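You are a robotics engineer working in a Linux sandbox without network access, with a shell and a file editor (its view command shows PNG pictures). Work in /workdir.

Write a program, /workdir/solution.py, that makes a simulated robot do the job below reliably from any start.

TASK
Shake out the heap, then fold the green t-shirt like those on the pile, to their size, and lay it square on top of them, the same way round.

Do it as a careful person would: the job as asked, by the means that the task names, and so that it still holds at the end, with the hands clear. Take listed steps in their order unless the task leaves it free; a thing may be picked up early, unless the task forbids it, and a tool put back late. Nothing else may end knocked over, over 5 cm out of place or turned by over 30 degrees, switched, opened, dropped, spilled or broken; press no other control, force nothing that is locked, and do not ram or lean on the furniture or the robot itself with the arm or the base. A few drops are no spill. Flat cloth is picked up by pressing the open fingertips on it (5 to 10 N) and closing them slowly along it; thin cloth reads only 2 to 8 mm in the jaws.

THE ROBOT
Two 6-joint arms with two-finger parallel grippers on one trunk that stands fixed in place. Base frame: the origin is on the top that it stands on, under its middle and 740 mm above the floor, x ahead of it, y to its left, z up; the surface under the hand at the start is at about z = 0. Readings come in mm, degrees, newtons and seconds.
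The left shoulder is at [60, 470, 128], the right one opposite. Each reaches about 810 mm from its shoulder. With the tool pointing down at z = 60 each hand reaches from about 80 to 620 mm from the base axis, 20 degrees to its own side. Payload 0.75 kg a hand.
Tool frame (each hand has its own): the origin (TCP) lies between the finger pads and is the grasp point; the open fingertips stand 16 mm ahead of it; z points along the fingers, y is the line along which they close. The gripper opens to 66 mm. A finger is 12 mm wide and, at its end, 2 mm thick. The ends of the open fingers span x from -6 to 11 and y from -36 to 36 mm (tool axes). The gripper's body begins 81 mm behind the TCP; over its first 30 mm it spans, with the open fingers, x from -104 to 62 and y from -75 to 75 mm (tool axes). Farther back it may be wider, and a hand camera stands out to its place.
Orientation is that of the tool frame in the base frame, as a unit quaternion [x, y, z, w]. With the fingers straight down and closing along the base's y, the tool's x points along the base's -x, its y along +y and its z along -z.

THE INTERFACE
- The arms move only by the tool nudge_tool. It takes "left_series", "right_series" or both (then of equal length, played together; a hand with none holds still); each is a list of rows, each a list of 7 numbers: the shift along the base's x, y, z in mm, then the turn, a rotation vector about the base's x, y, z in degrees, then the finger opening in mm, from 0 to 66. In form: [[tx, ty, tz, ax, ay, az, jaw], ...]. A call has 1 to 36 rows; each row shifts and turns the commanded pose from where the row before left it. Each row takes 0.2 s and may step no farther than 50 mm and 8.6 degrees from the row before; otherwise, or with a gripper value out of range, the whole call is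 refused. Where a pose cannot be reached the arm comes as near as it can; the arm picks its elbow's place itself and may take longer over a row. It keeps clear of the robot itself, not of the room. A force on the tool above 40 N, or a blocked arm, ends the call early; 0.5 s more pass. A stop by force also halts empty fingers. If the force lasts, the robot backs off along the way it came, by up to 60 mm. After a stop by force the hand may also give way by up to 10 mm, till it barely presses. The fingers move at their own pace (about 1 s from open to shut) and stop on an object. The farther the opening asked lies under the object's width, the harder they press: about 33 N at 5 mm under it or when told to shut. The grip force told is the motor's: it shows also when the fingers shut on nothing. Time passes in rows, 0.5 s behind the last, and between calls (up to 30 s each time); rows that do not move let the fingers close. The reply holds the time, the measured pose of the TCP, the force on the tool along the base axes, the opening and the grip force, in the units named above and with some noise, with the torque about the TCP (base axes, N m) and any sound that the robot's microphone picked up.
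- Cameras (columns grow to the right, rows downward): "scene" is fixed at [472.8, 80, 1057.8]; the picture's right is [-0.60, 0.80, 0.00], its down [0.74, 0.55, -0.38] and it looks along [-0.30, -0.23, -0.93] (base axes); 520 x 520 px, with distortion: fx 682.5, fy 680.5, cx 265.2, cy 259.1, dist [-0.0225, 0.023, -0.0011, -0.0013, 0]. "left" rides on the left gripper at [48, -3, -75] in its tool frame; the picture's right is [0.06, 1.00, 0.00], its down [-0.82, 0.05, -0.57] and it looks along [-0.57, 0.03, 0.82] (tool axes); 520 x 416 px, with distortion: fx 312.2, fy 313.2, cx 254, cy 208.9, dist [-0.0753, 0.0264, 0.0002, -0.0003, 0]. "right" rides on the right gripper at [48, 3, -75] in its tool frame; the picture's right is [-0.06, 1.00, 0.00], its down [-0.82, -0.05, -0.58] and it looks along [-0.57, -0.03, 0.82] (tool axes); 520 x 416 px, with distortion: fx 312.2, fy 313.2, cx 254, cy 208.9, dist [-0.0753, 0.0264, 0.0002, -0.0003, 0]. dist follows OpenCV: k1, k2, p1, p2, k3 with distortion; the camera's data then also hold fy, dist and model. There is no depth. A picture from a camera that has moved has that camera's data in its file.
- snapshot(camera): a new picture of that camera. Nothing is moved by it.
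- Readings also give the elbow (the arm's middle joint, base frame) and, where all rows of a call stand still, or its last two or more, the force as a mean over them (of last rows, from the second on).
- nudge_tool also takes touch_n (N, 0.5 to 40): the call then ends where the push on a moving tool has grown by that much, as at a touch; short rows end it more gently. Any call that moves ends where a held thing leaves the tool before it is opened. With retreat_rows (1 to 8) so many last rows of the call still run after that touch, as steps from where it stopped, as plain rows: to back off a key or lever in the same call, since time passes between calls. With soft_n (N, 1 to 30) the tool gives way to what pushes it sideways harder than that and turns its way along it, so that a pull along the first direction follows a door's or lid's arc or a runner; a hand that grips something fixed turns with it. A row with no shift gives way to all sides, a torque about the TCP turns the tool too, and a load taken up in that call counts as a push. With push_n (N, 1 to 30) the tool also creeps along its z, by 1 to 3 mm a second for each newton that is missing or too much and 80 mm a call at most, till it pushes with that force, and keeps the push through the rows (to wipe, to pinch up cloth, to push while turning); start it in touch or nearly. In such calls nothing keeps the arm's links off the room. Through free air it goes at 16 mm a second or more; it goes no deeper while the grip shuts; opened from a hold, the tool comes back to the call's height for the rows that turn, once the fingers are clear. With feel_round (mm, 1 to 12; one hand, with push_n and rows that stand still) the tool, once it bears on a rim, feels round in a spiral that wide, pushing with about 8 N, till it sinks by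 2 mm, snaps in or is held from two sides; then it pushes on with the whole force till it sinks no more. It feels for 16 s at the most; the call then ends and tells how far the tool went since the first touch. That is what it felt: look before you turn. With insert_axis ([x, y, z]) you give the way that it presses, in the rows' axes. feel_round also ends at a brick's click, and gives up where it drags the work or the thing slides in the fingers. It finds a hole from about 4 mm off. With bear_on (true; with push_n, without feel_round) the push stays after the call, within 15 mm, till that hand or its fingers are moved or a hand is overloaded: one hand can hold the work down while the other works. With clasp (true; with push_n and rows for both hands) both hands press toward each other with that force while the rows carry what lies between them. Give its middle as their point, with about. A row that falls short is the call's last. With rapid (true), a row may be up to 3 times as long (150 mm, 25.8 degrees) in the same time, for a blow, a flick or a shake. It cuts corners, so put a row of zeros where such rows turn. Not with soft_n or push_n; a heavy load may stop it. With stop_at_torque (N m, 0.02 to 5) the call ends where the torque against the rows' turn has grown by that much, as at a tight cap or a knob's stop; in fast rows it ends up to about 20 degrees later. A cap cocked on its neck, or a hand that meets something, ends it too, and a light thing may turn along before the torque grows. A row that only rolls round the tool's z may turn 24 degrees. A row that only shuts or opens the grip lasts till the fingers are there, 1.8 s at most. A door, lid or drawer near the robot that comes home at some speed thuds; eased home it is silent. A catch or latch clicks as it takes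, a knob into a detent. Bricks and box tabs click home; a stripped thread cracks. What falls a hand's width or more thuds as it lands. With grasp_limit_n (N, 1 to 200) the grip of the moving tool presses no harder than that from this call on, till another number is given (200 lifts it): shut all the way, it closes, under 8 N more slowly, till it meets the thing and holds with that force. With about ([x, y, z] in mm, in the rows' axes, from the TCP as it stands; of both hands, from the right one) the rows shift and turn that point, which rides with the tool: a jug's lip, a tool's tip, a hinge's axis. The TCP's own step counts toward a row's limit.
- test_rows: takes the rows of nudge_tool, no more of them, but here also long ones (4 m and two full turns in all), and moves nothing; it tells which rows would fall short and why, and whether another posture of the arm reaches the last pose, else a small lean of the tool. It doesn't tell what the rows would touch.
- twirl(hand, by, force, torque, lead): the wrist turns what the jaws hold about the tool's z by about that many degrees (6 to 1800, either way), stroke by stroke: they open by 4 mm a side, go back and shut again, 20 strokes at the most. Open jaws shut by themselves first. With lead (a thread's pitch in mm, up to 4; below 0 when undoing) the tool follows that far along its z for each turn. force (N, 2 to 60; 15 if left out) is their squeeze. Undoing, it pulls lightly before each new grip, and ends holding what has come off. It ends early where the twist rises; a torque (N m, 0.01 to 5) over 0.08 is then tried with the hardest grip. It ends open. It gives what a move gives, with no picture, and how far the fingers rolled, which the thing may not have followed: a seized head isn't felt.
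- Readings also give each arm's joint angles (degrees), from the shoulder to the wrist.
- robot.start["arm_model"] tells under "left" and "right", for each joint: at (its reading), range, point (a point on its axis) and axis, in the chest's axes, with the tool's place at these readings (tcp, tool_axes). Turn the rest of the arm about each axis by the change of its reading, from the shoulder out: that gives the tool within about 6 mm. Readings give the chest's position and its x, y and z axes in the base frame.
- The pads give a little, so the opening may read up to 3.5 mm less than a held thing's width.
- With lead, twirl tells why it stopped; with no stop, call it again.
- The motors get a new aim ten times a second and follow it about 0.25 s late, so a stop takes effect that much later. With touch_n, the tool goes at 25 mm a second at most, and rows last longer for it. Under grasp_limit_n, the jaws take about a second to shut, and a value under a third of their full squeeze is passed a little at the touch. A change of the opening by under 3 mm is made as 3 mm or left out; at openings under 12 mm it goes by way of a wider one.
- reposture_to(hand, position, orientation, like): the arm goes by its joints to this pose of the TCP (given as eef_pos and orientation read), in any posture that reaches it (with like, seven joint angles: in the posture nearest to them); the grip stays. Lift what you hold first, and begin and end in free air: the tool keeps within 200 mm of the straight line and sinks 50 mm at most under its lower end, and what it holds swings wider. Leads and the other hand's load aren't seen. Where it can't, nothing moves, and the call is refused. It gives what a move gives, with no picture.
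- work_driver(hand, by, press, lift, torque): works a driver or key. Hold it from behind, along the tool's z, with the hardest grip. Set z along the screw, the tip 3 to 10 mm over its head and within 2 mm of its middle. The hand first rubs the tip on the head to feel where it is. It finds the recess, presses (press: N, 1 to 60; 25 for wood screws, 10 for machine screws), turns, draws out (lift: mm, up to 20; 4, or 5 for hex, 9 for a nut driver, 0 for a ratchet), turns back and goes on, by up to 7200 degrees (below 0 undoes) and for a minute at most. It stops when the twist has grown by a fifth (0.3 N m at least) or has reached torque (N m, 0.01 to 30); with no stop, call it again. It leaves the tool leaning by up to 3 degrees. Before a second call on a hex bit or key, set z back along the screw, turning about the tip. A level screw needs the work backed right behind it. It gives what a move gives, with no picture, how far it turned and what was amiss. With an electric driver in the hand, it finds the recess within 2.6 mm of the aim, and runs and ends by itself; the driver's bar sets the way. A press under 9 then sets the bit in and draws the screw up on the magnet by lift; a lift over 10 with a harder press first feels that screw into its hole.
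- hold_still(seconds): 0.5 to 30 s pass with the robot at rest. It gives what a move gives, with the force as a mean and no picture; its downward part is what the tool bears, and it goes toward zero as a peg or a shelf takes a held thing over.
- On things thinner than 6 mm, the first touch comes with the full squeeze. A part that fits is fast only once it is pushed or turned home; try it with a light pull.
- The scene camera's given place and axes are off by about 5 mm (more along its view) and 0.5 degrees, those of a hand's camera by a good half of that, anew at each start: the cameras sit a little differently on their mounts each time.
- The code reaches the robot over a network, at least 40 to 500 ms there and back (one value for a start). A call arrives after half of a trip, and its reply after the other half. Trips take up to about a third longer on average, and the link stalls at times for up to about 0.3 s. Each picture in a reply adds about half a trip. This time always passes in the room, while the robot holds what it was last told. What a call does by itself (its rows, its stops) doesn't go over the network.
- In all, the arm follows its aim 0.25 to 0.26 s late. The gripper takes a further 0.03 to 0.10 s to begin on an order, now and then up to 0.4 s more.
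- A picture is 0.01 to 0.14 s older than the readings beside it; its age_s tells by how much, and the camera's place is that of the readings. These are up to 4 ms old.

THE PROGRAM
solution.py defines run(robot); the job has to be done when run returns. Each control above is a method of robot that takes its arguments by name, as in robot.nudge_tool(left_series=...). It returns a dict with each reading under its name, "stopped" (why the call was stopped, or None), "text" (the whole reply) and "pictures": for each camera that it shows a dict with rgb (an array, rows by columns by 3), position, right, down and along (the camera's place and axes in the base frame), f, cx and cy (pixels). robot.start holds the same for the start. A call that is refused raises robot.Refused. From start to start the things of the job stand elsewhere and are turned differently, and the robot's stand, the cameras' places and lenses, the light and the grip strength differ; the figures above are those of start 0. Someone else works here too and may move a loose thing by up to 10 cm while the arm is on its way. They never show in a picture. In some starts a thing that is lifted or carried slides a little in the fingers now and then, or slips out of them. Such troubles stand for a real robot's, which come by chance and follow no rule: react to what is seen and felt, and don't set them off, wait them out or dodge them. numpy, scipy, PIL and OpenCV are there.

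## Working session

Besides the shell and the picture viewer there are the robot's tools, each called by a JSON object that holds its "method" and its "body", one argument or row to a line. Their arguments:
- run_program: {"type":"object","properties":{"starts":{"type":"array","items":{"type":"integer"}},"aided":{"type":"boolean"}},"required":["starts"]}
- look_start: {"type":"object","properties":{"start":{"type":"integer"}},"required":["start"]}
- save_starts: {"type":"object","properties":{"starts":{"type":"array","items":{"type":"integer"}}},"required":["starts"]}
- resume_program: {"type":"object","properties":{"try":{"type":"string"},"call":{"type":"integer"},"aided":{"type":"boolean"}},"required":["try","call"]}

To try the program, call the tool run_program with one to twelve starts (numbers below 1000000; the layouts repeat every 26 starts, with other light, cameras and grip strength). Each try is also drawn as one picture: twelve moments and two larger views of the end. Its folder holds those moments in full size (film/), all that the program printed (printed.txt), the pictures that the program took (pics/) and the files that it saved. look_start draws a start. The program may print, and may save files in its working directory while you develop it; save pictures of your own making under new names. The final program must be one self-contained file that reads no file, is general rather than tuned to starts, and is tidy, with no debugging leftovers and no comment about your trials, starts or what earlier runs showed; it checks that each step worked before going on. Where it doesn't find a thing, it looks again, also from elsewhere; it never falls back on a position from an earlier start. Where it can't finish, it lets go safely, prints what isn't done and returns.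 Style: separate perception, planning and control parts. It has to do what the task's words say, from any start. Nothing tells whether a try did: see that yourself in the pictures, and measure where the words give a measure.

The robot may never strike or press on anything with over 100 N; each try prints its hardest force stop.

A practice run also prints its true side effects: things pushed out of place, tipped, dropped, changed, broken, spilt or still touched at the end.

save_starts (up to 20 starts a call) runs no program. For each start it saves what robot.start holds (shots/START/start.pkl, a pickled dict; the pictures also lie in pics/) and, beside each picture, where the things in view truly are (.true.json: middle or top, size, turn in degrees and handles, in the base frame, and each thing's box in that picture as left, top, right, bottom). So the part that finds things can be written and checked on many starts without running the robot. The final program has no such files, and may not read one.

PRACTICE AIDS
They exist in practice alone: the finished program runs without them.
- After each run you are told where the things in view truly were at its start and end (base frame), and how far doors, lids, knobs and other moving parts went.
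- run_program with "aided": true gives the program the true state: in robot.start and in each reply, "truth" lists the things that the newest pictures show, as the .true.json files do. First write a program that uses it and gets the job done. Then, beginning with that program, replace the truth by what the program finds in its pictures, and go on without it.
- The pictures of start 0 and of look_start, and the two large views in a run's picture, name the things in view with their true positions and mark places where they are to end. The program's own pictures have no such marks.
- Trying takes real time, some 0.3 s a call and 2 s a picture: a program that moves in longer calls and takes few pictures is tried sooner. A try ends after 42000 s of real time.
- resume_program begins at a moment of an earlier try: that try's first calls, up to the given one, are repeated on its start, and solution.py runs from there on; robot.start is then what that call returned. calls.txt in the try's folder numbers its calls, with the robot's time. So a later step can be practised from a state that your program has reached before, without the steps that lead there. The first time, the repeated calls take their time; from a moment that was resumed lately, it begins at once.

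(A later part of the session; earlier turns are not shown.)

View /workdir/view/a.png

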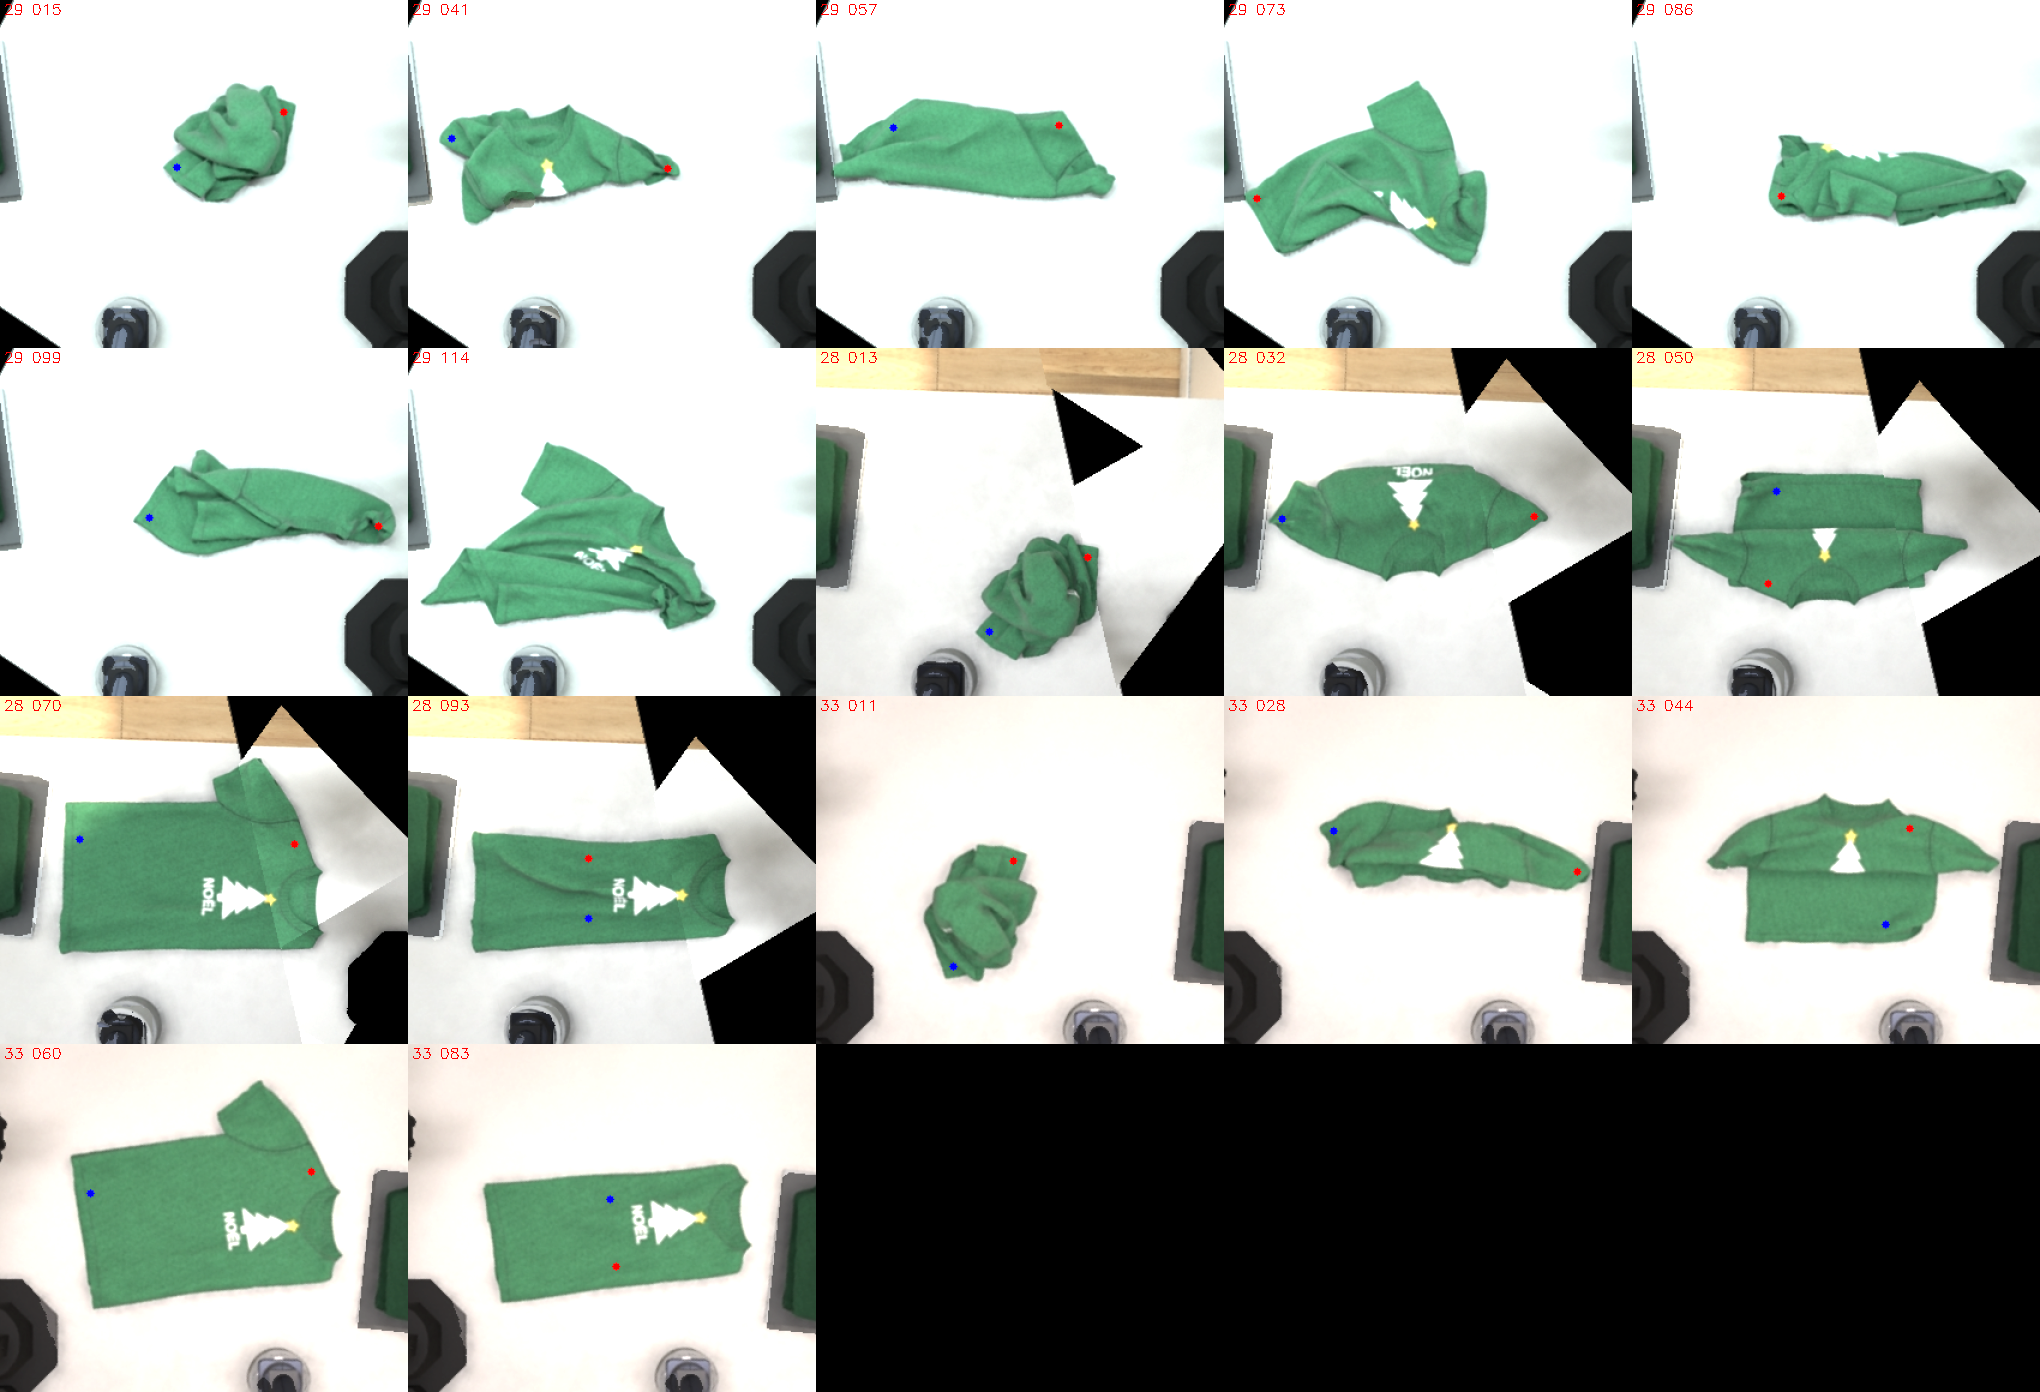

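```bash
cd /workdir; wc src/*.py; cat src/a_base.py src/b_see.py
```

```text
   98   363  2989 src/a_base.py
  328  2056 16424 src/b_see.py
  324  2165 17385 src/c_plan.py
  172  1257  9050 src/c_ways.py
  203  1143 10819 src/d_move.py
  123   559  8957 src/dev.py
  491  2640 24558 src/e_task.py
 1739 10183 90182 total
"""Shakes out a t-shirt, folds it like those on the pile and lays it on top of them.

Lengths are in mm and angles in degrees, in the robot's base frame.
"""
import copy
import itertools
import re
from contextlib import suppress
from dataclasses import dataclass, replace
from functools import cache

import cv2
import numpy as np
from scipy.ndimage import map_coordinates
from scipy.optimize import least_squares
from scipy.spatial.transform import Rotation

HANDS = ("left", "right")
SIDE = {"left": 1, "right": -1}

# The flat shirt, from the star on its print: ahead to the collar's tips, aside to those, and out to a sleeve's tip.
COLLAR_AHEAD, COLLAR_ASIDE, SLEEVE_OUT = 82, 54, 232
HEM_WIDTH, BODY_WIDTH, DIAGONAL = 304, 310, 500
PILE_TOP = 50.0


class Setback(Exception):
    """A step did not work; the job goes on from a new look."""


class GiveUp(Exception):
    """The job cannot be finished."""


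# ----------------------------------------------------------------------------- geometry

def norm(v):
    return np.linalg.norm(v, axis=-1)


def unit(v):
    return np.asarray(v, float) / max(norm(v), 1e-9)


def direction(angle):
    return np.stack([np.cos(np.radians(angle)), np.sin(np.radians(angle))], -1)


def heading(v):
    return np.degrees(np.arctan2(v[1], v[0]))


def wrap(angle):
    return (angle + 180) % 360 - 180


def at(xy, z):
    """Points on the table's plan, given a height."""
    xy = np.asarray(xy, float)[..., :2]
    return np.concatenate([xy, np.broadcast_to(z, xy.shape[:-1])[..., None]], -1)


class Frame:
    """Plane coordinates: along an axis, and to the left of it."""

    def __init__(self, origin, angle):
        self.origin, self.angle = np.asarray(origin, float), float(angle)
        self.along, self.across = self.axes = direction(np.array([angle, angle + 90]))

    def world(self, local):
        return self.origin + np.asarray(local, float) @ self.axes

    def local(self, world):
        return (np.asarray(world, float) - self.origin) @ self.axes.T

    def moved(self, shift, turn=0.0):
        other = copy.copy(self)
        Frame.__init__(other, self.origin + shift, self.angle + turn)
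        return other


class Box(Frame):
    """The smallest rectangle round some points; its axis is the one nearest to the given angle."""

    def __init__(self, points, angle):
        found = cv2.minAreaRect(np.asarray(points, np.float32))[2]
        super().__init__((0, 0), angle + (found - angle + 45) % 90 - 45)
        local = self.local(points)
        self.origin, self.size = self.world((local.min(0) + local.max(0)) / 2), np.ptp(local, axis=0)

    def corners(self, margin=0):
        return self.world(np.array([(1, 1), (-1, 1), (-1, -1), (1, -1)]) * (self.size / 2 + margin))

    def grid(self, margin=0, count=7):
        """Points spread evenly over the rectangle."""
        steps = np.linspace(-1, 1, count)
        return self.world(np.array(list(itertools.product(steps, steps))) * (self.size / 2 + margin))

# ----------------------------------------------------------------------------- perception

CELL = 2.0
MAP_CORNER = np.array([-160.0, -560.0])
MAP_POINTS = MAP_CORNER + CELL * np.stack(np.meshgrid(np.arange(400), np.arange(560)), -1)


def disc(radius):
    size = 2 * int(round(radius / CELL)) + 1
    return cv2.getStructuringElement(cv2.MORPH_ELLIPSE, (size, size))


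def grow(mask, radius):
    """Widens a map region, or shrinks it for a negative radius."""
    operation = cv2.dilate if radius > 0 else cv2.erode
    return operation(mask.astype(np.uint8), disc(abs(radius))) > 0


def area(mask):
    return mask.sum() * CELL ** 2


def regions(mask, least):
    """The connected parts of a map region that have at least this area, largest first."""
    _, labels, stats, _ = cv2.connectedComponentsWithStats(mask.astype(np.uint8))
    sizes = stats[1:, cv2.CC_STAT_AREA] * CELL ** 2
    return [labels == i + 1 for i in np.argsort(-sizes) if sizes[i] >= least]


def outline_of(mask):
    contours, _ = cv2.findContours(mask.astype(np.uint8), cv2.RETR_EXTERNAL, cv2.CHAIN_APPROX_NONE)
    return MAP_CORNER + CELL * max(contours, key=cv2.contourArea)[:, 0]


def region_of(polygon):
    mask = np.zeros(MAP_POINTS.shape[:2], np.uint8)
    cv2.fillPoly(mask, [np.round((polygon - MAP_CORNER) / CELL).astype(np.int32)], 1)
    return mask > 0


def sample(layer, points):
    cells = (np.asarray(points, float).reshape(-1, 2) - MAP_CORNER) / CELL
    return map_coordinates(layer.astype(np.float32, copy=False), cells.T[::-1], order=1, mode="nearest")


def is_green(rgb):
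    r, g, b = np.moveaxis(rgb.astype(np.float32), -1, 0)
    rest = (r + b) / 2
    return ((g - rest) > 0.11 * (g + rest + 15)) & (g > r)


def yellowness(rgb):
    r, g, b = np.moveaxis(rgb.astype(np.float32), -1, 0)
    return (np.minimum(r, g) - b) / (r + g + b + 30)


def behind_fingers(u, v):
    """Whether the open fingers hide these normalised points of a hand camera's picture."""
    return (v > -0.29 + 0.28 * (abs(u) - 0.3)) & (abs(u) > 0.26 + 0.26 * (v + 0.25))


class Camera:
    """A picture and where it was taken from."""

    def __init__(self, picture, on_hand):
        self.rgb, self.on_hand = np.asarray(picture["rgb"]), on_hand
        self.position = np.array(picture["position"], float)
        self.axes = np.array([picture[k] for k in ("right", "down", "along")], float)
        self.focal = np.array([picture["f"], picture.get("fy", picture["f"])], float)
        self.centre = np.array([picture["cx"], picture["cy"]], float)
        self.distortion = np.array(picture.get("dist", [0] * 5), float)

    def top_view(self, height):
        """The picture laid on the map at this height, and which cells it shows."""
        local = (at(MAP_POINTS, height) - self.position) @ self.axes.T
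        depth = np.maximum(local[..., 2], 1e-3)
        u, v = np.clip(local[..., 0] / depth, -2, 2), np.clip(local[..., 1] / depth, -2, 2)
        k1, k2, p1, p2, k3 = self.distortion
        r2 = u * u + v * v
        gain = 1 + r2 * (k1 + r2 * (k2 + r2 * k3))
        bent = np.stack([u * gain + 2 * p1 * u * v + p2 * (r2 + 2 * u * u),
                         v * gain + 2 * p2 * u * v + p1 * (r2 + 2 * v * v)], -1)
        pixels = (self.centre + self.focal * bent).astype(np.float32)
        shown = ((pixels > 1) & (pixels < np.array(self.rgb.shape[1::-1]) - 2)).all(-1) & (r2 < 2)
        if self.on_hand:
            shown &= ~behind_fingers(u, v) & (norm(MAP_POINTS - self.position[:2]) < 2 * (self.position[2] - height))
        return cv2.remap(self.rgb, pixels, None, cv2.INTER_LINEAR), shown

    def cloth_edge_rays(self):
        """Directions to points on the edges of green cloth."""
        green = is_green(cv2.GaussianBlur(self.rgb, (0, 0), 1.2)).astype(np.uint8)
        green = cv2.morphologyEx(cv2.morphologyEx(green, cv2.MORPH_OPEN, np.ones((3, 3))), cv2.MORPH_CLOSE, np.ones((9, 9)))
        contours, _ = cv2.findContours(green, cv2.RETR_LIST, cv2.CHAIN_APPROX_NONE)
        pixels = np.vstack([np.zeros((1, 2))] + [c[::3, 0] for c in contours if cv2.contourArea(c) > 1500])
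        matrix = np.array([[self.focal[0], 0, self.centre[0]], [0, self.focal[1], self.centre[1]], [0, 0, 1]])
        flat = cv2.undistortPoints(pixels[:, None], matrix, self.distortion)[:, 0]
        inside = ((pixels > 5) & (pixels < np.array(self.rgb.shape[1::-1]) - 6)).all(-1)
        return at(flat[inside & ~behind_fingers(1.08 * flat[:, 0], flat[:, 1] + 0.02)], 1.0) @ self.axes


class TopView:
    """What pictures show of one level, on the map."""

    def __init__(self, camera, height=2.0):
        self.height = height
        self.rgb, shown = camera.top_view(height)
        self.green = grow(grow(is_green(self.rgb) & shown, -2), 2)
        light = self.rgb.mean(-1)
        bare = shown & ~self.green
        self.table_light = np.percentile(light[bare], 60) if bare.any() else 255.0
        self.seen = shown & ~grow(grow(bare & (light < 0.42 * self.table_light), -4), 6)

    def fill_from(self, other):
        new = other.seen & ~grow(self.seen, -6)
        self.rgb[new], self.green[new] = other.rgb[new], other.green[new]
        self.seen |= new

    def edge_distance(self):
        """Distance to the edge of the green, negative inside."""
        inside = self.green.astype(np.uint8)
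        distance = cv2.distanceTransform(1 - inside, cv2.DIST_L2, 5) - cv2.distanceTransform(inside, cv2.DIST_L2, 5)
        return cv2.GaussianBlur(np.clip(distance, -500, 500) * CELL, (0, 0), 1)


def find_star(view, within):
    """The middle of the print's yellow star, if it shows in this region."""
    yellow = cv2.GaussianBlur(yellowness(view.rgb), (0, 0), 1.5) * within
    return MAP_POINTS[regions(yellow > 0.7 * yellow.max(), 0)[0]].mean(0) if yellow.max() > 0.1 else None


class Cloth:
    """One green thing in a top view: its region, outline and print."""

    def __init__(self, view, green):
        self.view = view
        closed = region_of(outline_of(grow(grow(green, 34), -34)))
        self.print = np.zeros_like(green)
        light = view.rgb.mean(-1)
        for gap in regions(closed & ~green & view.seen, 500):
            rim = grow(gap, 4) & ~gap
            if green[rim].mean() > 0.68 and np.percentile(light[gap], 60) > 0.9 * view.table_light:
                self.print |= gap
        self.star = find_star(view, grow(closed, -6))
        self.outline = outline_of(green | grow(self.print, 2))
        self.mask = region_of(self.outline)
        self.centre = MAP_POINTS[self.mask].mean(0)
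        self.hidden = MAP_POINTS[grow(self.mask, 8) & ~self.mask & ~view.seen]

    def extreme(self, towards, near=None, within=np.inf):
        """The point of the outline that lies farthest in a direction, if need be near a place."""
        points = self.outline
        if near is not None:
            distance = norm(points - near)
            points = points[distance <= max(within, distance.min() + 10)]
        reach = points @ towards
        return points[reach > reach.max() - 1.5].mean(0)

    def collar(self, angle):
        """A frame between the tips of the collar, if they show about this way from the print's star."""
        frame = Frame(self.star, angle)
        for _ in range(2):
            left, right = (self.extreme(frame.along, frame.world((COLLAR_AHEAD, side * COLLAR_ASIDE)), 38) for side in (1, -1))
            middle = (left + right) / 2
            frame = Frame(self.star, heading(unit(middle - self.star) + direction(heading(left - right) - 90)))
        return Frame(middle, angle) if 85 < norm(left - right) < 128 and 52 < norm(middle - self.star) < 100 else None

    def end(self, frame, across, way):
        """Where a line beside the frame's axis leaves the cloth, ahead or behind."""
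        local = frame.local(self.outline)
        miss = abs(local[:, 1] - across)
        return frame.world((way * (way * local[miss < miss.min() + 3, 0]).max(), across))

    def long_edge(self, angle, side):
        """A frame on the line that touches this side of the cloth near both of its ends."""
        for _ in range(2):
            frame = Frame(self.centre, angle)
            along, across = frame.local(self.outline).T
            ends = [self.outline[np.argmax(np.where(zone, side * across, -np.inf))]
                    for zone in (along < along.min() + 110, along > along.max() - 130)]
            angle = heading(ends[1] - ends[0])
        return Frame(np.mean(ends, 0), angle)

    def inward(self, point, radius=36):
        """The direction from a point of the outline into the cloth."""
        nearby = MAP_POINTS[self.mask]
        return unit(nearby[norm(nearby - point) < radius].mean(0) - point)

    def tips(self):
        """The corners of the outline and how sharp they are (0 to 1)."""
        kernel = disc(22).astype(np.float32)
        cover = sample(cv2.filter2D(self.mask.astype(np.float32), -1, kernel / kernel.sum()), self.outline)
        found = []
        for i in np.argsort(cover):
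            if cover[i] < 0.47 and all(norm(self.outline[i] - p) > 30 for p, _ in found):
                found.append((self.outline[i], min(1.0, (0.53 - cover[i]) / 0.25)))
        return found

    def diagonal(self):
        """The two sharp corners that lie farthest apart, the left one first."""
        tips = self.tips() + [(self.extreme(towards), 0) for towards in direction(np.array([90, -90]))]
        pair = max(itertools.combinations(tips, 2), key=lambda p: norm(p[0][0] - p[1][0]) + 40 * (p[0][1] + p[1][1]))
        return sorted((point for point, _ in pair), key=lambda point: -point[1])

    def upward(self):
        """The direction in which the print's tree points to its star."""
        printed = MAP_POINTS[grow(self.mask, -4) & ~self.view.green & (norm(MAP_POINTS - self.star) < 40)]
        return unit((self.star - printed).sum(0))

    def sleeve_tips(self, slack=60):
        """Two corners that lie like the sleeves' tips on both sides of the star, the left one first; or None."""
        if self.star is None:
            return None
        tips = [point for point, _ in self.tips() if -slack < norm(point - self.star) - SLEEVE_OUT < 35]
        pairs = [(a, b) for a, b in itertools.combinations(tips, 2)
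                 if unit(a - self.star) @ unit(b - self.star) < -0.8 and abs(unit(a - b) @ self.upward()) < 0.5]
        pair = max(pairs, key=lambda p: norm(p[0] - p[1]), default=None)
        return pair and sorted(pair, key=lambda point: -point[1])

    def hem(self, chest):
        """A frame on the middle of the hem, if that lies open and straight behind a frame on the chest."""
        left, right = (self.extreme(unit(side * chest.across - 1.3 * chest.along)) for side in (1, -1))
        hem = Frame((left + right) / 2, heading(left - right) - 90)
        ahead, aside = chest.local(hem.origin)
        fits = abs(norm(left - right) - HEM_WIDTH) < 35 and abs(aside) < 70 and ahead < -65
        return hem if fits and abs(hem.local(self.end(hem, 0, -1))[0]) < 25 else None

    def tee(self):
        """The sleeves' tips, the left one first, and a frame on the hem, if the outline is that of a T; or None."""
        tips = sorted((point for point, _ in self.tips()), key=lambda point: -point[1])
        for left, right in sorted(itertools.combinations(tips, 2), key=lambda pair: -norm(pair[0] - pair[1])):
            for turn in (-90, 90) if abs(norm(left - right) - 2 * SLEEVE_OUT + 10) < 45 else ():
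                chest = Frame((left + right) / 2, heading(left - right) + turn)
                hem = self.hem(chest)
                if hem and abs(wrap(hem.angle - chest.angle)) < 15 and abs(hem.local(chest.origin)[1]) < 35:
                    return (left, right), hem
        return None

    def ends(self):
        """Frames on the middle of the hem and of the collar, if both lie open between the spread sleeves; or None."""
        across = np.subtract(*self.sleeve_tips())
        chest = Frame(self.star, heading(self.upward() - unit(across) * (unit(across) @ self.upward())))
        hem, collar = self.hem(chest), self.collar(chest.angle)
        shoulders = [chest.local(self.end(chest, aside, 1))[0] for aside in (95, -95)]
        return (hem, collar) if hem and collar and min(shoulders) > 26 else None


def printed_things(camera, height):
    """The green things with a print on top that a picture shows."""
    view = TopView(camera, height)
    return [cloth for cloth in (Cloth(view, green) for green in regions(view.green, 8000)) if area(cloth.print) > 1800]


class Fit:
    """How a folded shirt lies on the box of the bare pile, seen from above together with that."""

    def __init__(self, top, box):
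        local, half = box.local(top.outline), box.size / 2 + 4
        sides = np.hstack([local, -local]).T
        jutting = np.maximum(sides.max(1).reshape(2, 2) - half, 0)
        self.poking = (sides.max(1) - np.percentile(sides, 90, axis=1)).max()
        self.folded = (top.star is not None and area(top.print) > 2500 and top.upward() @ box.along > 0.8
                       and area(top.mask) > 0.76 * Box(top.outline, 0).size.prod())
        self.square = (self.folded and norm(box.local(top.star) - (half[0] - COLLAR_AHEAD, 0)) < 36
                       and jutting.max() < 22 and jutting.sum(0).max() < 32 and self.poking < 17)
        self.shift = (jutting[0] - jutting[1]) * 0.7 if self.folded else np.zeros(2)


def local_offset(camera, view, focus, expected):
    """Where the view has the cloth's edges near the focus less where a hand camera has them, and how many agree."""
    rays = camera.cloth_edge_rays()
    rays = rays[rays[:, 2] < -0.5 * norm(rays)]
    points = (camera.position + rays * ((view.height - camera.position[2]) / rays[:, 2:]))[:, :2] + expected
    points = points[sample(grow(view.seen, -4), points) > 0.5]
    distance = norm(points - focus)
    if np.count_nonzero(distance < 90) < 8:
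        return expected, 0.0
    weight = np.exp(-((distance - distance.min()) / max(32, 1.2 * distance.min())) ** 2)
    weight /= weight.sum()
    shifts = np.array(list(itertools.product(np.arange(-39, 40, 1.5), repeat=2)))
    errors = abs(sample(view.edge_distance(), points + shifts[:, None]).reshape(len(shifts), -1))
    best = np.argmin(np.log1p((errors / 2.5) ** 2) @ weight + (norm(shifts) / 26) ** 2)
    return expected + shifts[best], (errors[best] < 5) @ weight


def register(camera, tip, view, focus):
    """Corrects a hand camera's pose so that the cloth's edges in its picture match the view.

    Returns where the fingertips are on the map less where they are read, and the share of the
    edges near the focus that agree.
    """
    rays = camera.cloth_edge_rays()
    rays = rays[rays[:, 2] < -0.45 * norm(rays)]
    distance, seen = view.edge_distance(), grow(view.seen, -8)

    def pose(change):
        turn = Rotation.from_rotvec(change[3:], degrees=True).as_matrix()
        return tip + change[:3] + turn @ (camera.position - tip), turn

    def ground(change, rays):
        position, turn = pose(change)
        turned = rays @ turn.T
        return (position + turned * ((view.height - position[2]) / turned[:, 2:]))[:, :2]

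    points = ground(np.zeros(6), rays)
    scope = max(170.0, camera.position[2])
    usable = (norm(points - focus) < scope) & (sample(seen, points) > 0.5)
    rays, points = rays[usable], points[usable]
    if len(rays) < 12:
        return None, 0.0
    weight = np.exp(-norm(points - focus) / (0.4 * scope)) + 0.05
    weight *= 60 / weight.sum()
    spread = np.array([14, 14, 5, 3.5, 3.5, 3.5])

    def misfit(change):
        error = sample(distance, ground(change, rays)) / 2.5
        return np.r_[np.sign(error) * np.sqrt(weight * np.log1p(error ** 2)), change / spread]

    shifts = np.array(list(itertools.product(range(-36, 37, 4), repeat=2)), float)
    errors = sample(distance, points + shifts[:, None]).reshape(len(shifts), -1)
    coarse = np.minimum(abs(errors), 14) @ weight + 0.04 * norm(shifts) ** 2
    starts = [np.zeros(6), np.r_[shifts[np.argmin(coarse)], 0, 0, 0, 0]]
    best = min((least_squares(misfit, s + 0.01, x_scale=spread, diff_step=None, max_nfev=40) for s in starts),
               key=lambda result: result.cost).x
    agreement = (abs(sample(distance, ground(best, rays))) < 6) @ weight / weight.sum()
    camera.position, turn = pose(best)
    camera.axes = camera.axes @ turn.T
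    return best[:3], agreement
```

```bash
cd /workdir; cat src/e_task.py
```

```text
# ----------------------------------------------------------------------------- looking

def ring(centre, radius, height):
    return at(centre + np.vstack([share * radius * direction(np.arange(0, 360, 22.5)) for share in (1, 0.6)]), height)


@dataclass
class Sighting:
    """The top of the pile as one hand saw it from above."""

    hand: str
    pose: np.ndarray
    top: Cloth
    box: Box


class Eyes:
    """Finds the pile and the shirt, moving a hand's camera where the scene camera does not suffice."""

    LOOKOUTS = [(300, 270), (300, -270), (130, 250), (130, -250), (300, 0)]

    def __init__(self, hands, planner):
        self.hands, self.planner = hands, planner
        self.offsets = {hand: [] for hand in HANDS}
        self.sighting = None

    def from_above(self, points):
        """Brings a hand's camera over these points; returns that hand."""
        views = {hand: self.planner.viewpoint(hand, points) for hand in HANDS}
        hand = min(views, key=lambda h: views[h][0])
        if views[hand][0] >= FORBIDDEN:
            raise Setback("no hand can look there")
        self.hands.rest(**{hand: views[hand][1]})
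        return hand

    def likely_piles(self):
        """Places where the pile may be: where it was last, then wherever green cloth with a print shows."""
        def pictures():
            self.hands.rest()
            yield from map(self.hands.camera, ("scene",) + HANDS)
            for place in self.LOOKOUTS:
                yield self.hands.camera(self.from_above(ring(np.array(place), 130, PILE_TOP)))

        if self.planner.pile is not None:
            yield at(self.planner.pile.grid(30), PILE_TOP)
        for camera in pictures():
            for cloth in printed_things(camera, PILE_TOP):
                yield ring(cloth.centre, 130, PILE_TOP)

    def sight_pile(self, points):
        """The best of a few looks at the pile from above these points; None if it is not there."""
        best, fewest = None, 300
        for attempt in range(4):
            hand, middle = self.from_above(points), points.mean(0)[:2]
            found = printed_things(self.hands.camera(hand), PILE_TOP - 12)
            top = min(found, key=lambda cloth: norm(cloth.centre - middle), default=None)
            if top is None:
                break
            points = ring(top.centre, 140, PILE_TOP)
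            if top.star is not None:
                box = Box(top.outline, heading(top.upward()))
                faults = len(top.hidden) + 3 * max(0, norm(box.origin - middle) - 35)
                if faults < fewest and area(top.mask) > 0.75 * box.size.prod() and box.size.max() < 300:
                    best, fewest = Sighting(hand, self.hands.aim[hand], top, box), faults
                points = at(box.grid(20 + 10 * attempt), PILE_TOP)
            if fewest < 20:
                break
        return best

    def star_under(self, hand, place):
        """Where a hand finds the star on the pile from close above this place; None if it cannot."""
        for _ in range(3):
            cost, pose = self.planner.hover(hand, at(place, PILE_TOP))
            if cost >= FORBIDDEN:
                break
            self.hands.rest(**{hand: pose})
            view = TopView(self.hands.camera(hand), PILE_TOP)
            expected, place = place, find_star(view, view.seen & (norm(MAP_POINTS - place) < 90))
            if place is None or norm(place - expected) < 20:
                return place
        return None

    def find_pile(self):
        """The pile's box. As every camera is a little off, it is placed by the mean of those that see its print."""
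        for sighting in filter(None, map(self.sight_pile, self.likely_piles())):
            box, stars, turn = sighting.box, [], 0
            self.planner.pile = box
            for hand in HANDS[::1 if box.origin[1] > 0 else -1]:
                with suppress(Setback):
                    star = self.star_under(hand, stars[0] if stars else sighting.top.star)
                    stars += [] if star is None else [star]
            self.hands.rest()
            for top in printed_things(self.hands.camera("scene"), PILE_TOP):
                if top.star is not None and norm(top.star - sighting.top.star) < 70:
                    stars.append(top.star)
                    whole = Box(top.outline, box.angle)
                    if len(top.hidden) < 100 and abs(whole.size - box.size).max() < 20:
                        turn = 0.8 * (whole.angle - box.angle)
            if stars:
                self.sighting = sighting
                return box.moved(np.sum(stars - sighting.top.star, axis=0) / (len(stars) + 0.3), turn)
        raise GiveUp("the pile was not found")

    def top_of_pile(self):
        """What lies on the pile now, seen from where the bare pile was last seen."""
        hand, box = self.sighting.hand, self.sighting.box
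        self.hands.rest(**{hand: self.sighting.pose})
        view = TopView(self.hands.camera(hand), PILE_TOP + 15)
        found = [Cloth(view, green) for green in regions(view.green, 12000)]
        if not found:
            raise Setback("the pile is not where it was seen")
        return min(found, key=lambda cloth: norm(cloth.centre - box.origin))

    def table_view(self, camera, height):
        """A top view with the pile blanked out."""
        view, corners = TopView(camera, height), self.planner.pile.corners(PILE_MARGIN)
        eye, level = camera.position[:2], camera.position[2]
        shadow = np.vstack([corners, eye + (corners - eye) * (level - height) / (level - PILE_TOP)])
        blank = region_of(cv2.convexHull(shadow.astype(np.float32))[:, 0])
        view.green &= ~blank
        view.seen &= ~blank
        return view

    def find_shirt(self, height):
        """The shirt as it lies on the table; None if it is not there."""
        self.hands.rest()
        view, pile = self.table_view(self.hands.camera("scene"), height), self.planner.pile
        for extra_looks, place in enumerate(self.LOOKOUTS[::-1] + [None]):
            found = regions(view.green, 9000)
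            if found:
                shirt = Cloth(view, found[0])
                hidden = shirt.hidden[(abs(pile.local(shirt.hidden)) > pile.size / 2 + 22).any(1)]
                if len(hidden) < 40 or extra_looks >= 3:
                    return shirt
                place = hidden[np.argmin(norm(hidden - hidden.mean(0)))]
            if place is None:
                return None
            with suppress(Setback):
                hand = self.from_above(ring(np.array(place), 110, height))
                camera = self.hands.camera(hand)
                register(camera, self.hands.pose(hand)[:3], view, place)
                view.fill_from(self.table_view(camera, height))

    def usual_offset(self, hand):
        """Where the scene camera has things, less where this hand has found them so far."""
        return np.median(self.offsets[hand][-3:], axis=0) if self.offsets[hand] else np.zeros(2)

    def offset(self, hand, view, focus):
        """Where the view has the cloth under this hand, less where the hand finds it."""
        offset, agreement = local_offset(self.hands.camera(hand), view, focus, self.usual_offset(hand))
        if agreement > AGREEMENT:
            self.offsets[hand].append(offset)
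            return offset
        now = self.table_view(self.hands.camera("scene"), view.height)
        if area(now.green & view.seen & ~grow(view.green, 8)) > 600:
            raise Setback("the cloth is not where it was seen")
        return self.usual_offset(hand)


# ----------------------------------------------------------------------------- the job

AGREEMENT = 0.55
PUSH_JAW, GLIDE = 50, 1
HEM_SPARE, SHOULDER_SPARE, TUCK_SPARE, HEM_DEEPER, TUCK_DEEPER = -2, -3, 3, 8, 4
TRIAL_SPAN, TRIAL_STRAIN, LOOSE_GRIPS = 260, 22, (12, 6, 3)
EASY_COST = 150
ATTEMPTS, SPREAD_STEPS = 6, 20


def stages(ways, which):
    return {hand: way[which] for hand, way in ways.items()}


class Job:
    def __init__(self, robot):
        self.planner = Planner(robot.start)
        self.hands = Hands(robot, self.planner)
        self.eyes = Eyes(self.hands, self.planner)
        self.lifted = False     # whether the shirt has left the heap that it was found in
        self.pile_home = None   # where the pile belongs, while it is slid aside
        self.drift = np.zeros(2)  # how far off its aim the shirt has come to lie on the pile, in the pile's axes

    @property
    def pile_side(self):
        return int(np.sign(self.planner.pile.origin[1]))

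    @property
    def pile_hand(self):
        return HANDS[self.pile_side < 0]

    def room(self, x):
        """How far the table is free toward the pile's side, at this distance ahead."""
        points = self.planner.pile.grid(count=25)
        return np.min(self.pile_side * points[:, 1] + np.maximum(abs(points[:, 0] - x) - 70, 0))

    def cheapest(self, alternatives, lowest=FORBIDDEN):
        best = None
        for holds in alternatives:
            if sum(hold.price for hold in holds.values()) < lowest:
                cost, ways = self.planner.carry(holds)
                if cost < lowest:
                    lowest, best = cost, (ways, holds)
        if best is None:
            raise Setback("the shirt lies out of reach")
        return best

    def take(self, view, alternatives, anchored=False):
        """Pinches the cloth by the cheapest of some holds; returns the hands' poses from there on.

        The ways follow the cloth as the hands find it; anchored ones keep their planned ends.
        """
        ways, holds = self.cheapest(alternatives)
        self.hands.rest(**stages(ways, 0))
        self.hands.move({hand: shifted(way[1], -self.eyes.usual_offset(hand)) for hand, way in ways.items()})
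        for hand, way in ways.items() if view else ():
            share = np.clip(np.linspace(1.5, -1.5, len(way)), 0, 1)[:, None] if anchored else 1
            way[:, :2] -= share * self.eyes.offset(hand, view, way[1, :2])
        self.hands.pinch(stages(ways, 2), holds)
        self.lifted = True
        for hand, way in ways.items():
            way[:, 2] += 0.8 * np.clip(self.hands.pose(hand)[2] - way[2, 2] - 1, -10, 10)
        return stages(ways, slice(3, None))

    def put(self, ways, steered=()):
        """Carries the cloth to the end of the ways and lets go; the last poses may be steered in parts of given lengths."""
        marks = -2 - sum(steered) + np.cumsum([0, *steered])
        self.hands.carry(stages(ways, slice(marks[0])))
        self.hands.steer(ways, [slice(min(first, last - 1), last) for first, last in zip(marks, marks[1:])])
        self.hands.let_go({hand: way[-2:] + self.hands.aim[hand] - way[-3] for hand, way in ways.items()})

    def shake_and_put(self, ways, count, shakes):
        """Carries the cloth up, shakes it, and lays it down along so many last points of its track."""
        self.hands.carry(stages(ways, slice(-count - 2)), step=44)
        self.hands.shake(shakes)
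        self.put(stages(ways, slice(-count - 2, None)))

    def hang(self, shirt, grips, goal, hang):
        self.shake_and_put(self.take(shirt.view, plan_hang(grips, goal, hang), anchored=True), len(hang.way), hang.shakes)

    # Shaking out

    def lanes(self, hand, grip):
        """Ways for one hand to lay the shirt out across the table, away from the pile."""
        x, side = 260, self.pile_side
        return [plan_drag(hand, replace(grip, price=grip.price + (540 - start - end) / 2),
                          np.array([x, side * start]), np.array([x, -side * end]))
                for end in (410, 220, 150) for start in (min(130, self.room(x) - 50), 40)]

    def drag_out(self, view, grips):
        alternatives = [lane for grip in grips for hand in HANDS for lane in self.lanes(hand, grip)]
        alternatives.sort(key=lambda holds: sum(hold.price for hold in holds.values()))
        self.shake_and_put(self.take(view, alternatives, anchored=True), len(DRAG_WAY) - 1, 2)

    def drag_by_corner(self, shirt):
        """Lays the shirt out by a corner that sticks out, best one on the pile's side, where the last drag began."""
        def merit(tip):
            return norm(tip[0] - shirt.centre) + 60 * tip[1] + 0.3 * self.pile_side * tip[0][1]

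        tips = sorted(shirt.tips() + [(point, 0) for point in shirt.diagonal()], key=merit, reverse=True)
        self.drag_out(shirt.view, [replace(tip_grip(shirt, tip[0]), price=merit(tips[0]) - merit(tip)) for tip in tips[:6]])

    def hang_by_corners(self, shirt, corners, hang):
        """Lays the shirt out from two corners, so that what lay underneath comes to lie on top."""
        left, right = sorted(corners, key=lambda point: -point[1])
        bulk_ahead = Frame(right, heading(left - right)).local(shirt.centre)[1] < -40
        x = 430 if bulk_ahead else 135
        goal = Frame((x, self.pile_side * min(-40, self.room(x) - 275, self.room(280) - 240)), 0 if bulk_ahead else 180)
        self.hang(shirt, [tip_grip(shirt, tip, 25) for tip in (left, right)], goal, hang)
        return goal

    def hang_by_apex(self, shirt, line, side):
        """Takes the corner farthest from the line that the shirt hung by, most likely a sleeve, and an end of that line.

        Returns the new line and the side on which that corner has come to lie.
        """
        apex = shirt.extreme(-line.along)
        ends = [shirt.extreme(unit((0, way) + line.along), line.origin + (0, 230 * way), 120) for way in ([side] if side else (1, -1))]
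        end = max(ends, key=lambda point: norm(point - apex))
        length = np.clip(norm(end - apex) + 20, 200, 2 * SLEEVE_OUT + 5 if side else DIAGONAL)
        return self.hang_by_corners(shirt, (apex, end), line_hang(length)), np.sign(apex[1] - end[1])

    def hang_by_sleeves(self, shirt, tips, collar_ahead, higher):
        x = 275 if collar_ahead else 225
        goal = Frame((x, self.pile_side * np.clip(self.room(x) - 262, -120, -60)), 0 if collar_ahead else 180)
        self.hang(shirt, [tip_grip(shirt, tip) for tip in tips], goal, spread_hang(higher))

    def take_off_pile(self):
        box, bare = self.eyes.sighting.box, self.eyes.sighting.top.view
        top = self.eyes.top_of_pile()
        added = top.mask & top.view.green & bare.seen & ~grow(bare.green, 4)
        if area(added) < 1500:
            raise GiveUp("the shirt was not found")
        pile = self.planner.pile
        place = pile.world(np.clip(box.local(MAP_POINTS[added].mean(0)), -60, 60))
        self.drag_out(None, [Hold(at([place], PILE_TOP + 5), pile.angle, unit(pile.origin - place))])

    def untangle(self):
        """Steps that bring out both sleeves from any tangle; each is sent the shirt as it then lies."""
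        while True:
            for _ in range(2):
                shirt = yield
                if norm(np.subtract(*shirt.diagonal())) < DIAGONAL - 45:
                    self.drag_by_corner(shirt)
            shirt = yield
            corners, side = shirt.diagonal(), 0
            line = self.hang_by_corners(shirt, corners, line_hang(min(norm(np.subtract(*corners)) + 35, DIAGONAL - 10)))
            for _ in range(3):
                line, side = self.hang_by_apex((yield), line, side)

    def spread(self):
        """Shakes the shirt out until it lies face up; returns it with frames on its hem and its collar."""
        lays, untangling = 0, None
        for step in range(SPREAD_STEPS):
            shirt = self.eyes.find_shirt(4)
            try:
                if shirt is None:
                    self.take_off_pile()
                    continue
                sleeves, tee = shirt.sleeve_tips(), shirt.tee()
                if not self.lifted and step < 3:
                    self.hang_by_sleeves(shirt, shirt.diagonal(), self.planner.pile.along[0] > 0, 0)
                    lays = 1
                elif sleeves and (ends := shirt.ends()):
                    return shirt, *ends
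                elif (sleeves or tee and area(shirt.print) > 600) and lays < 4:
                    tips, upward = (sleeves, shirt.upward()) if sleeves else (tee[0], tee[1].along)
                    lays, untangling = lays + 1, None
                    self.hang_by_sleeves(shirt, tips, wrap(heading(tips[0] - tips[1]) - heading(upward)) > 0, 10 * (lays - 1))
                elif tee and lays < 4:
                    untangling = None
                    self.hang_by_corners(shirt, tee[1].world([(0, HEM_WIDTH / 2), (0, -HEM_WIDTH / 2)]), HEM_HANG)
                else:
                    if untangling is None:
                        lays, untangling = 0, self.untangle()
                        next(untangling)
                    untangling.send(shirt)
            except Setback:
                untangling = None
                self.recover()
        raise GiveUp("the shirt could not be spread out")

    def recover(self):
        """Lays out on the table whatever a hand still holds, and gets the hands clear."""
        holding = sorted(filter(self.hands.holds, HANDS), key=lambda hand: hand == self.pile_hand)
        if holding and self.hands.aim[holding[0]][2] > PILE_TOP:
            hand = holding[0]
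            with suppress(Setback):
                self.hands.get_clear([other for other in HANDS if other != hand])
                ways = self.cheapest(self.lanes(hand, Hold(at([(260, 100 * SIDE[hand])], 150), 0, None)))[0]
                self.hands.rest(**stages(ways, -len(DRAG_WAY) - 2))
                self.shake_and_put(stages(ways, slice(-len(DRAG_WAY) - 2, None)), len(DRAG_WAY) - 1, 2)
        self.hands.get_clear()

    # Folding

    def fold_first_side(self, shirt, hem, collar):
        """Folds one side under, and lays the shirt across the table with its collar to the right."""
        half = self.planner.pile.size[1] / 2
        grips = [line_grip(shirt.end(hem, -half - HEM_SPARE, -1), hem.along, HEM_DEEPER),
                 line_grip(shirt.end(collar, -half - SHOULDER_SPARE, 1), -collar.along)]
        side = self.pile_side
        goal = Frame((255 - 20 * side - half, side * min(-95, self.room(260) - 240 + 12 * side)), 180)
        near, far = sorted((grip.track[0, :2] for grip in grips), key=lambda point: point[0])
        pull = max(TRIAL_SPAN - norm(far - near), 0) * unit(far - near)
        hang = line_hang(LINE_LENGTH - HEM_DEEPER)
        grips = [led(grip, pull * (grip.track[0, 0] > near[0])) for grip in grips]
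        ways = self.take(shirt.view, plan_hang(grips, goal, hang), anchored=True)
        self.trial_pull(stages(ways, 0))
        self.shake_and_put(ways, len(hang.way), hang.shakes)

    def trial_pull(self, poses):
        """Draws hem and shoulder apart; if the cloth resists, the shoulder's pinch has caught a layer underneath."""
        pinches, slack = dict(self.hands.aim), self.hands.strain()
        self.hands.carry(poses)
        for force in LOOSE_GRIPS:
            if self.hands.strain() - slack > TRIAL_STRAIN:
                self.hands.loosen("right", force)
        if self.hands.strain() - slack > TRIAL_STRAIN:
            self.hands.move({hand: shifted(pose, 0.3 * (pinches[hand] - pose)[:2]) for hand, pose in poses.items()})
            self.hands.get_clear(["right"])
            raise Setback("the fingers caught a layer too many")

    def folded_so_far(self, height, least, most, fill):
        """The shirt, if it lies straight across the table, face up and with a width between these."""
        shirt = self.eyes.find_shirt(height)
        if shirt is not None and shirt.star is not None and area(shirt.print) > 1800 and shirt.upward()[1] < -0.8:
            edge = shirt.long_edge(-90, -1)
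            length, width = np.ptp(edge.local(shirt.outline), axis=0)
            if 385 < length < 465 and least < width < most and area(shirt.mask) > fill * length * width:
                return shirt, edge
        raise Setback("a side did not fold straight")

    def fold_second_side(self):
        shirt, edge = self.folded_so_far(6, 270, 365, 0.68)
        half = self.planner.pile.size[1] / 2
        corner = edge.local(shirt.extreme(unit(edge.across - 1.3 * edge.along)))[1]
        collar = shirt.collar(edge.angle)
        centres = corner - HEM_WIDTH / 2, edge.local(collar.origin)[1] if collar else edge.local(shirt.star)[1] - 8
        grips = [line_grip(shirt.end(edge, 0.7 * centre + 0.3 * (half + spare) + half + spare + TUCK_SPARE, way), -way * edge.along,
                           TUCK_DEEPER * (way < 0))
                 for centre, spare, way in zip(centres, (HEM_SPARE, SHOULDER_SPARE), (-1, 1))]
        self.put(self.take(shirt.view, plan_tuck(grips, edge.across)), steered=(2,))

    # Stacking

    def touching_pile(self, plan):
        """The pile hand's poses for a plan that is meant to touch the pile; the hand goes to hover over its start."""
        hand, pile, self.planner.pile = self.pile_hand, self.planner.pile, None
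        try:
            way = self.cheapest(plan)[0][hand]
        finally:
            self.planner.pile = pile
        self.hands.rest(**{hand: way[0]})
        self.hands.move({hand: way[1]})
        return way[2:]

    def push_pile(self, distance, turn):
        hand, pile = self.pile_hand, self.planner.pile
        way = self.touching_pile(plan_push(hand, pile, distance, turn))
        self.hands.touch({hand: way[0]}, {hand: PUSH_JAW})
        self.pile_home = self.pile_home or pile
        self.hands.move({hand: way[:-2] + self.hands.aim[hand] - way[0]}, step=7, push_n=GLIDE)
        self.planner.pile = slid(pile, distance, turn)
        self.hands.ease([hand])
        self.hands.move({hand: np.vstack([way[-2:], shifted(way[-1], (0, 0, 50))])})

    def push_needed(self, fold):
        """How the pile has to slide and turn for the hand from the other side to reach over it."""
        pile = self.planner.pile
        way = -self.pile_side * np.sign(pile.across[1])
        most = np.clip(way * wrap(pile.angle - 180 * (pile.along[0] < 0)) + 14, 0, 28)
        limits = (EASY_COST, FORBIDDEN) if pile.corners()[:, 0].min() > 120 else (FORBIDDEN,)
        try:
            for limit, distance in itertools.product(limits, [0, *range(30, 166, 15)]):
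                turn = -way * min(0.3 * distance, most)
                self.planner.pile = slid(pile, way * max(distance - 22, 0), turn)
                if limit == FORBIDDEN or self.room(280) > 105:
                    with suppress(Setback):
                        self.cheapest(plan_stacking(*fold, self.planner.pile.moved(-self.drift @ pile.axes)), limit)
                        return way * distance, turn
        finally:
            self.planner.pile = pile
        self.drift[:] = 0
        raise Setback("the pile is out of reach")

    def stack(self):
        for _ in range(4):
            self.planner.pile = pile = self.eyes.find_pile()
            strip = self.folded_so_far(10, pile.size[1] - 25, pile.size[1] + 40, 0.82)[0]
            fold = cross_fold(strip, pile)
            distance, turn = self.push_needed(fold)
            if not distance:
                plan = plan_stacking(*fold, pile.moved(-self.drift @ pile.axes))
                return self.put(self.take(strip.view, plan, anchored=True), steered=(1, 1, 1, 1, 3, 1))
            self.push_pile(distance, turn)
        raise GiveUp("the pile could not be brought within reach")

    def check_pile(self):
        fit = Fit(self.eyes.top_of_pile(), self.eyes.sighting.box)
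        self.drift += fit.shift
        if not fit.square:
            raise Setback("the shirt does not lie neatly on the pile")

    def restore_pile(self):
        if self.pile_home is not None:
            pile = self.planner.pile
            self.push_pile(pile.local(self.pile_home.origin)[1], wrap(self.pile_home.angle - pile.angle))

    def do(self):
        self.hands.get_clear()
        self.planner.pile = self.eyes.find_pile()
        for _ in range(ATTEMPTS):
            try:
                self.fold_first_side(*self.spread())
                self.fold_second_side()
                self.stack()
                return self.check_pile()
            except Setback as setback:
                print("Starting over:", setback)
                self.recover()
        raise GiveUp("the shirt does not lie neatly folded on the pile")


def run(robot):
    job = Job(robot)
    for step in (job.do, job.hands.get_clear, job.restore_pile, job.hands.get_clear, job.hands.rest):
        try:
            step()
        except (GiveUp, Setback, robot.Refused) as reason:
            print("Not done:", reason)
```

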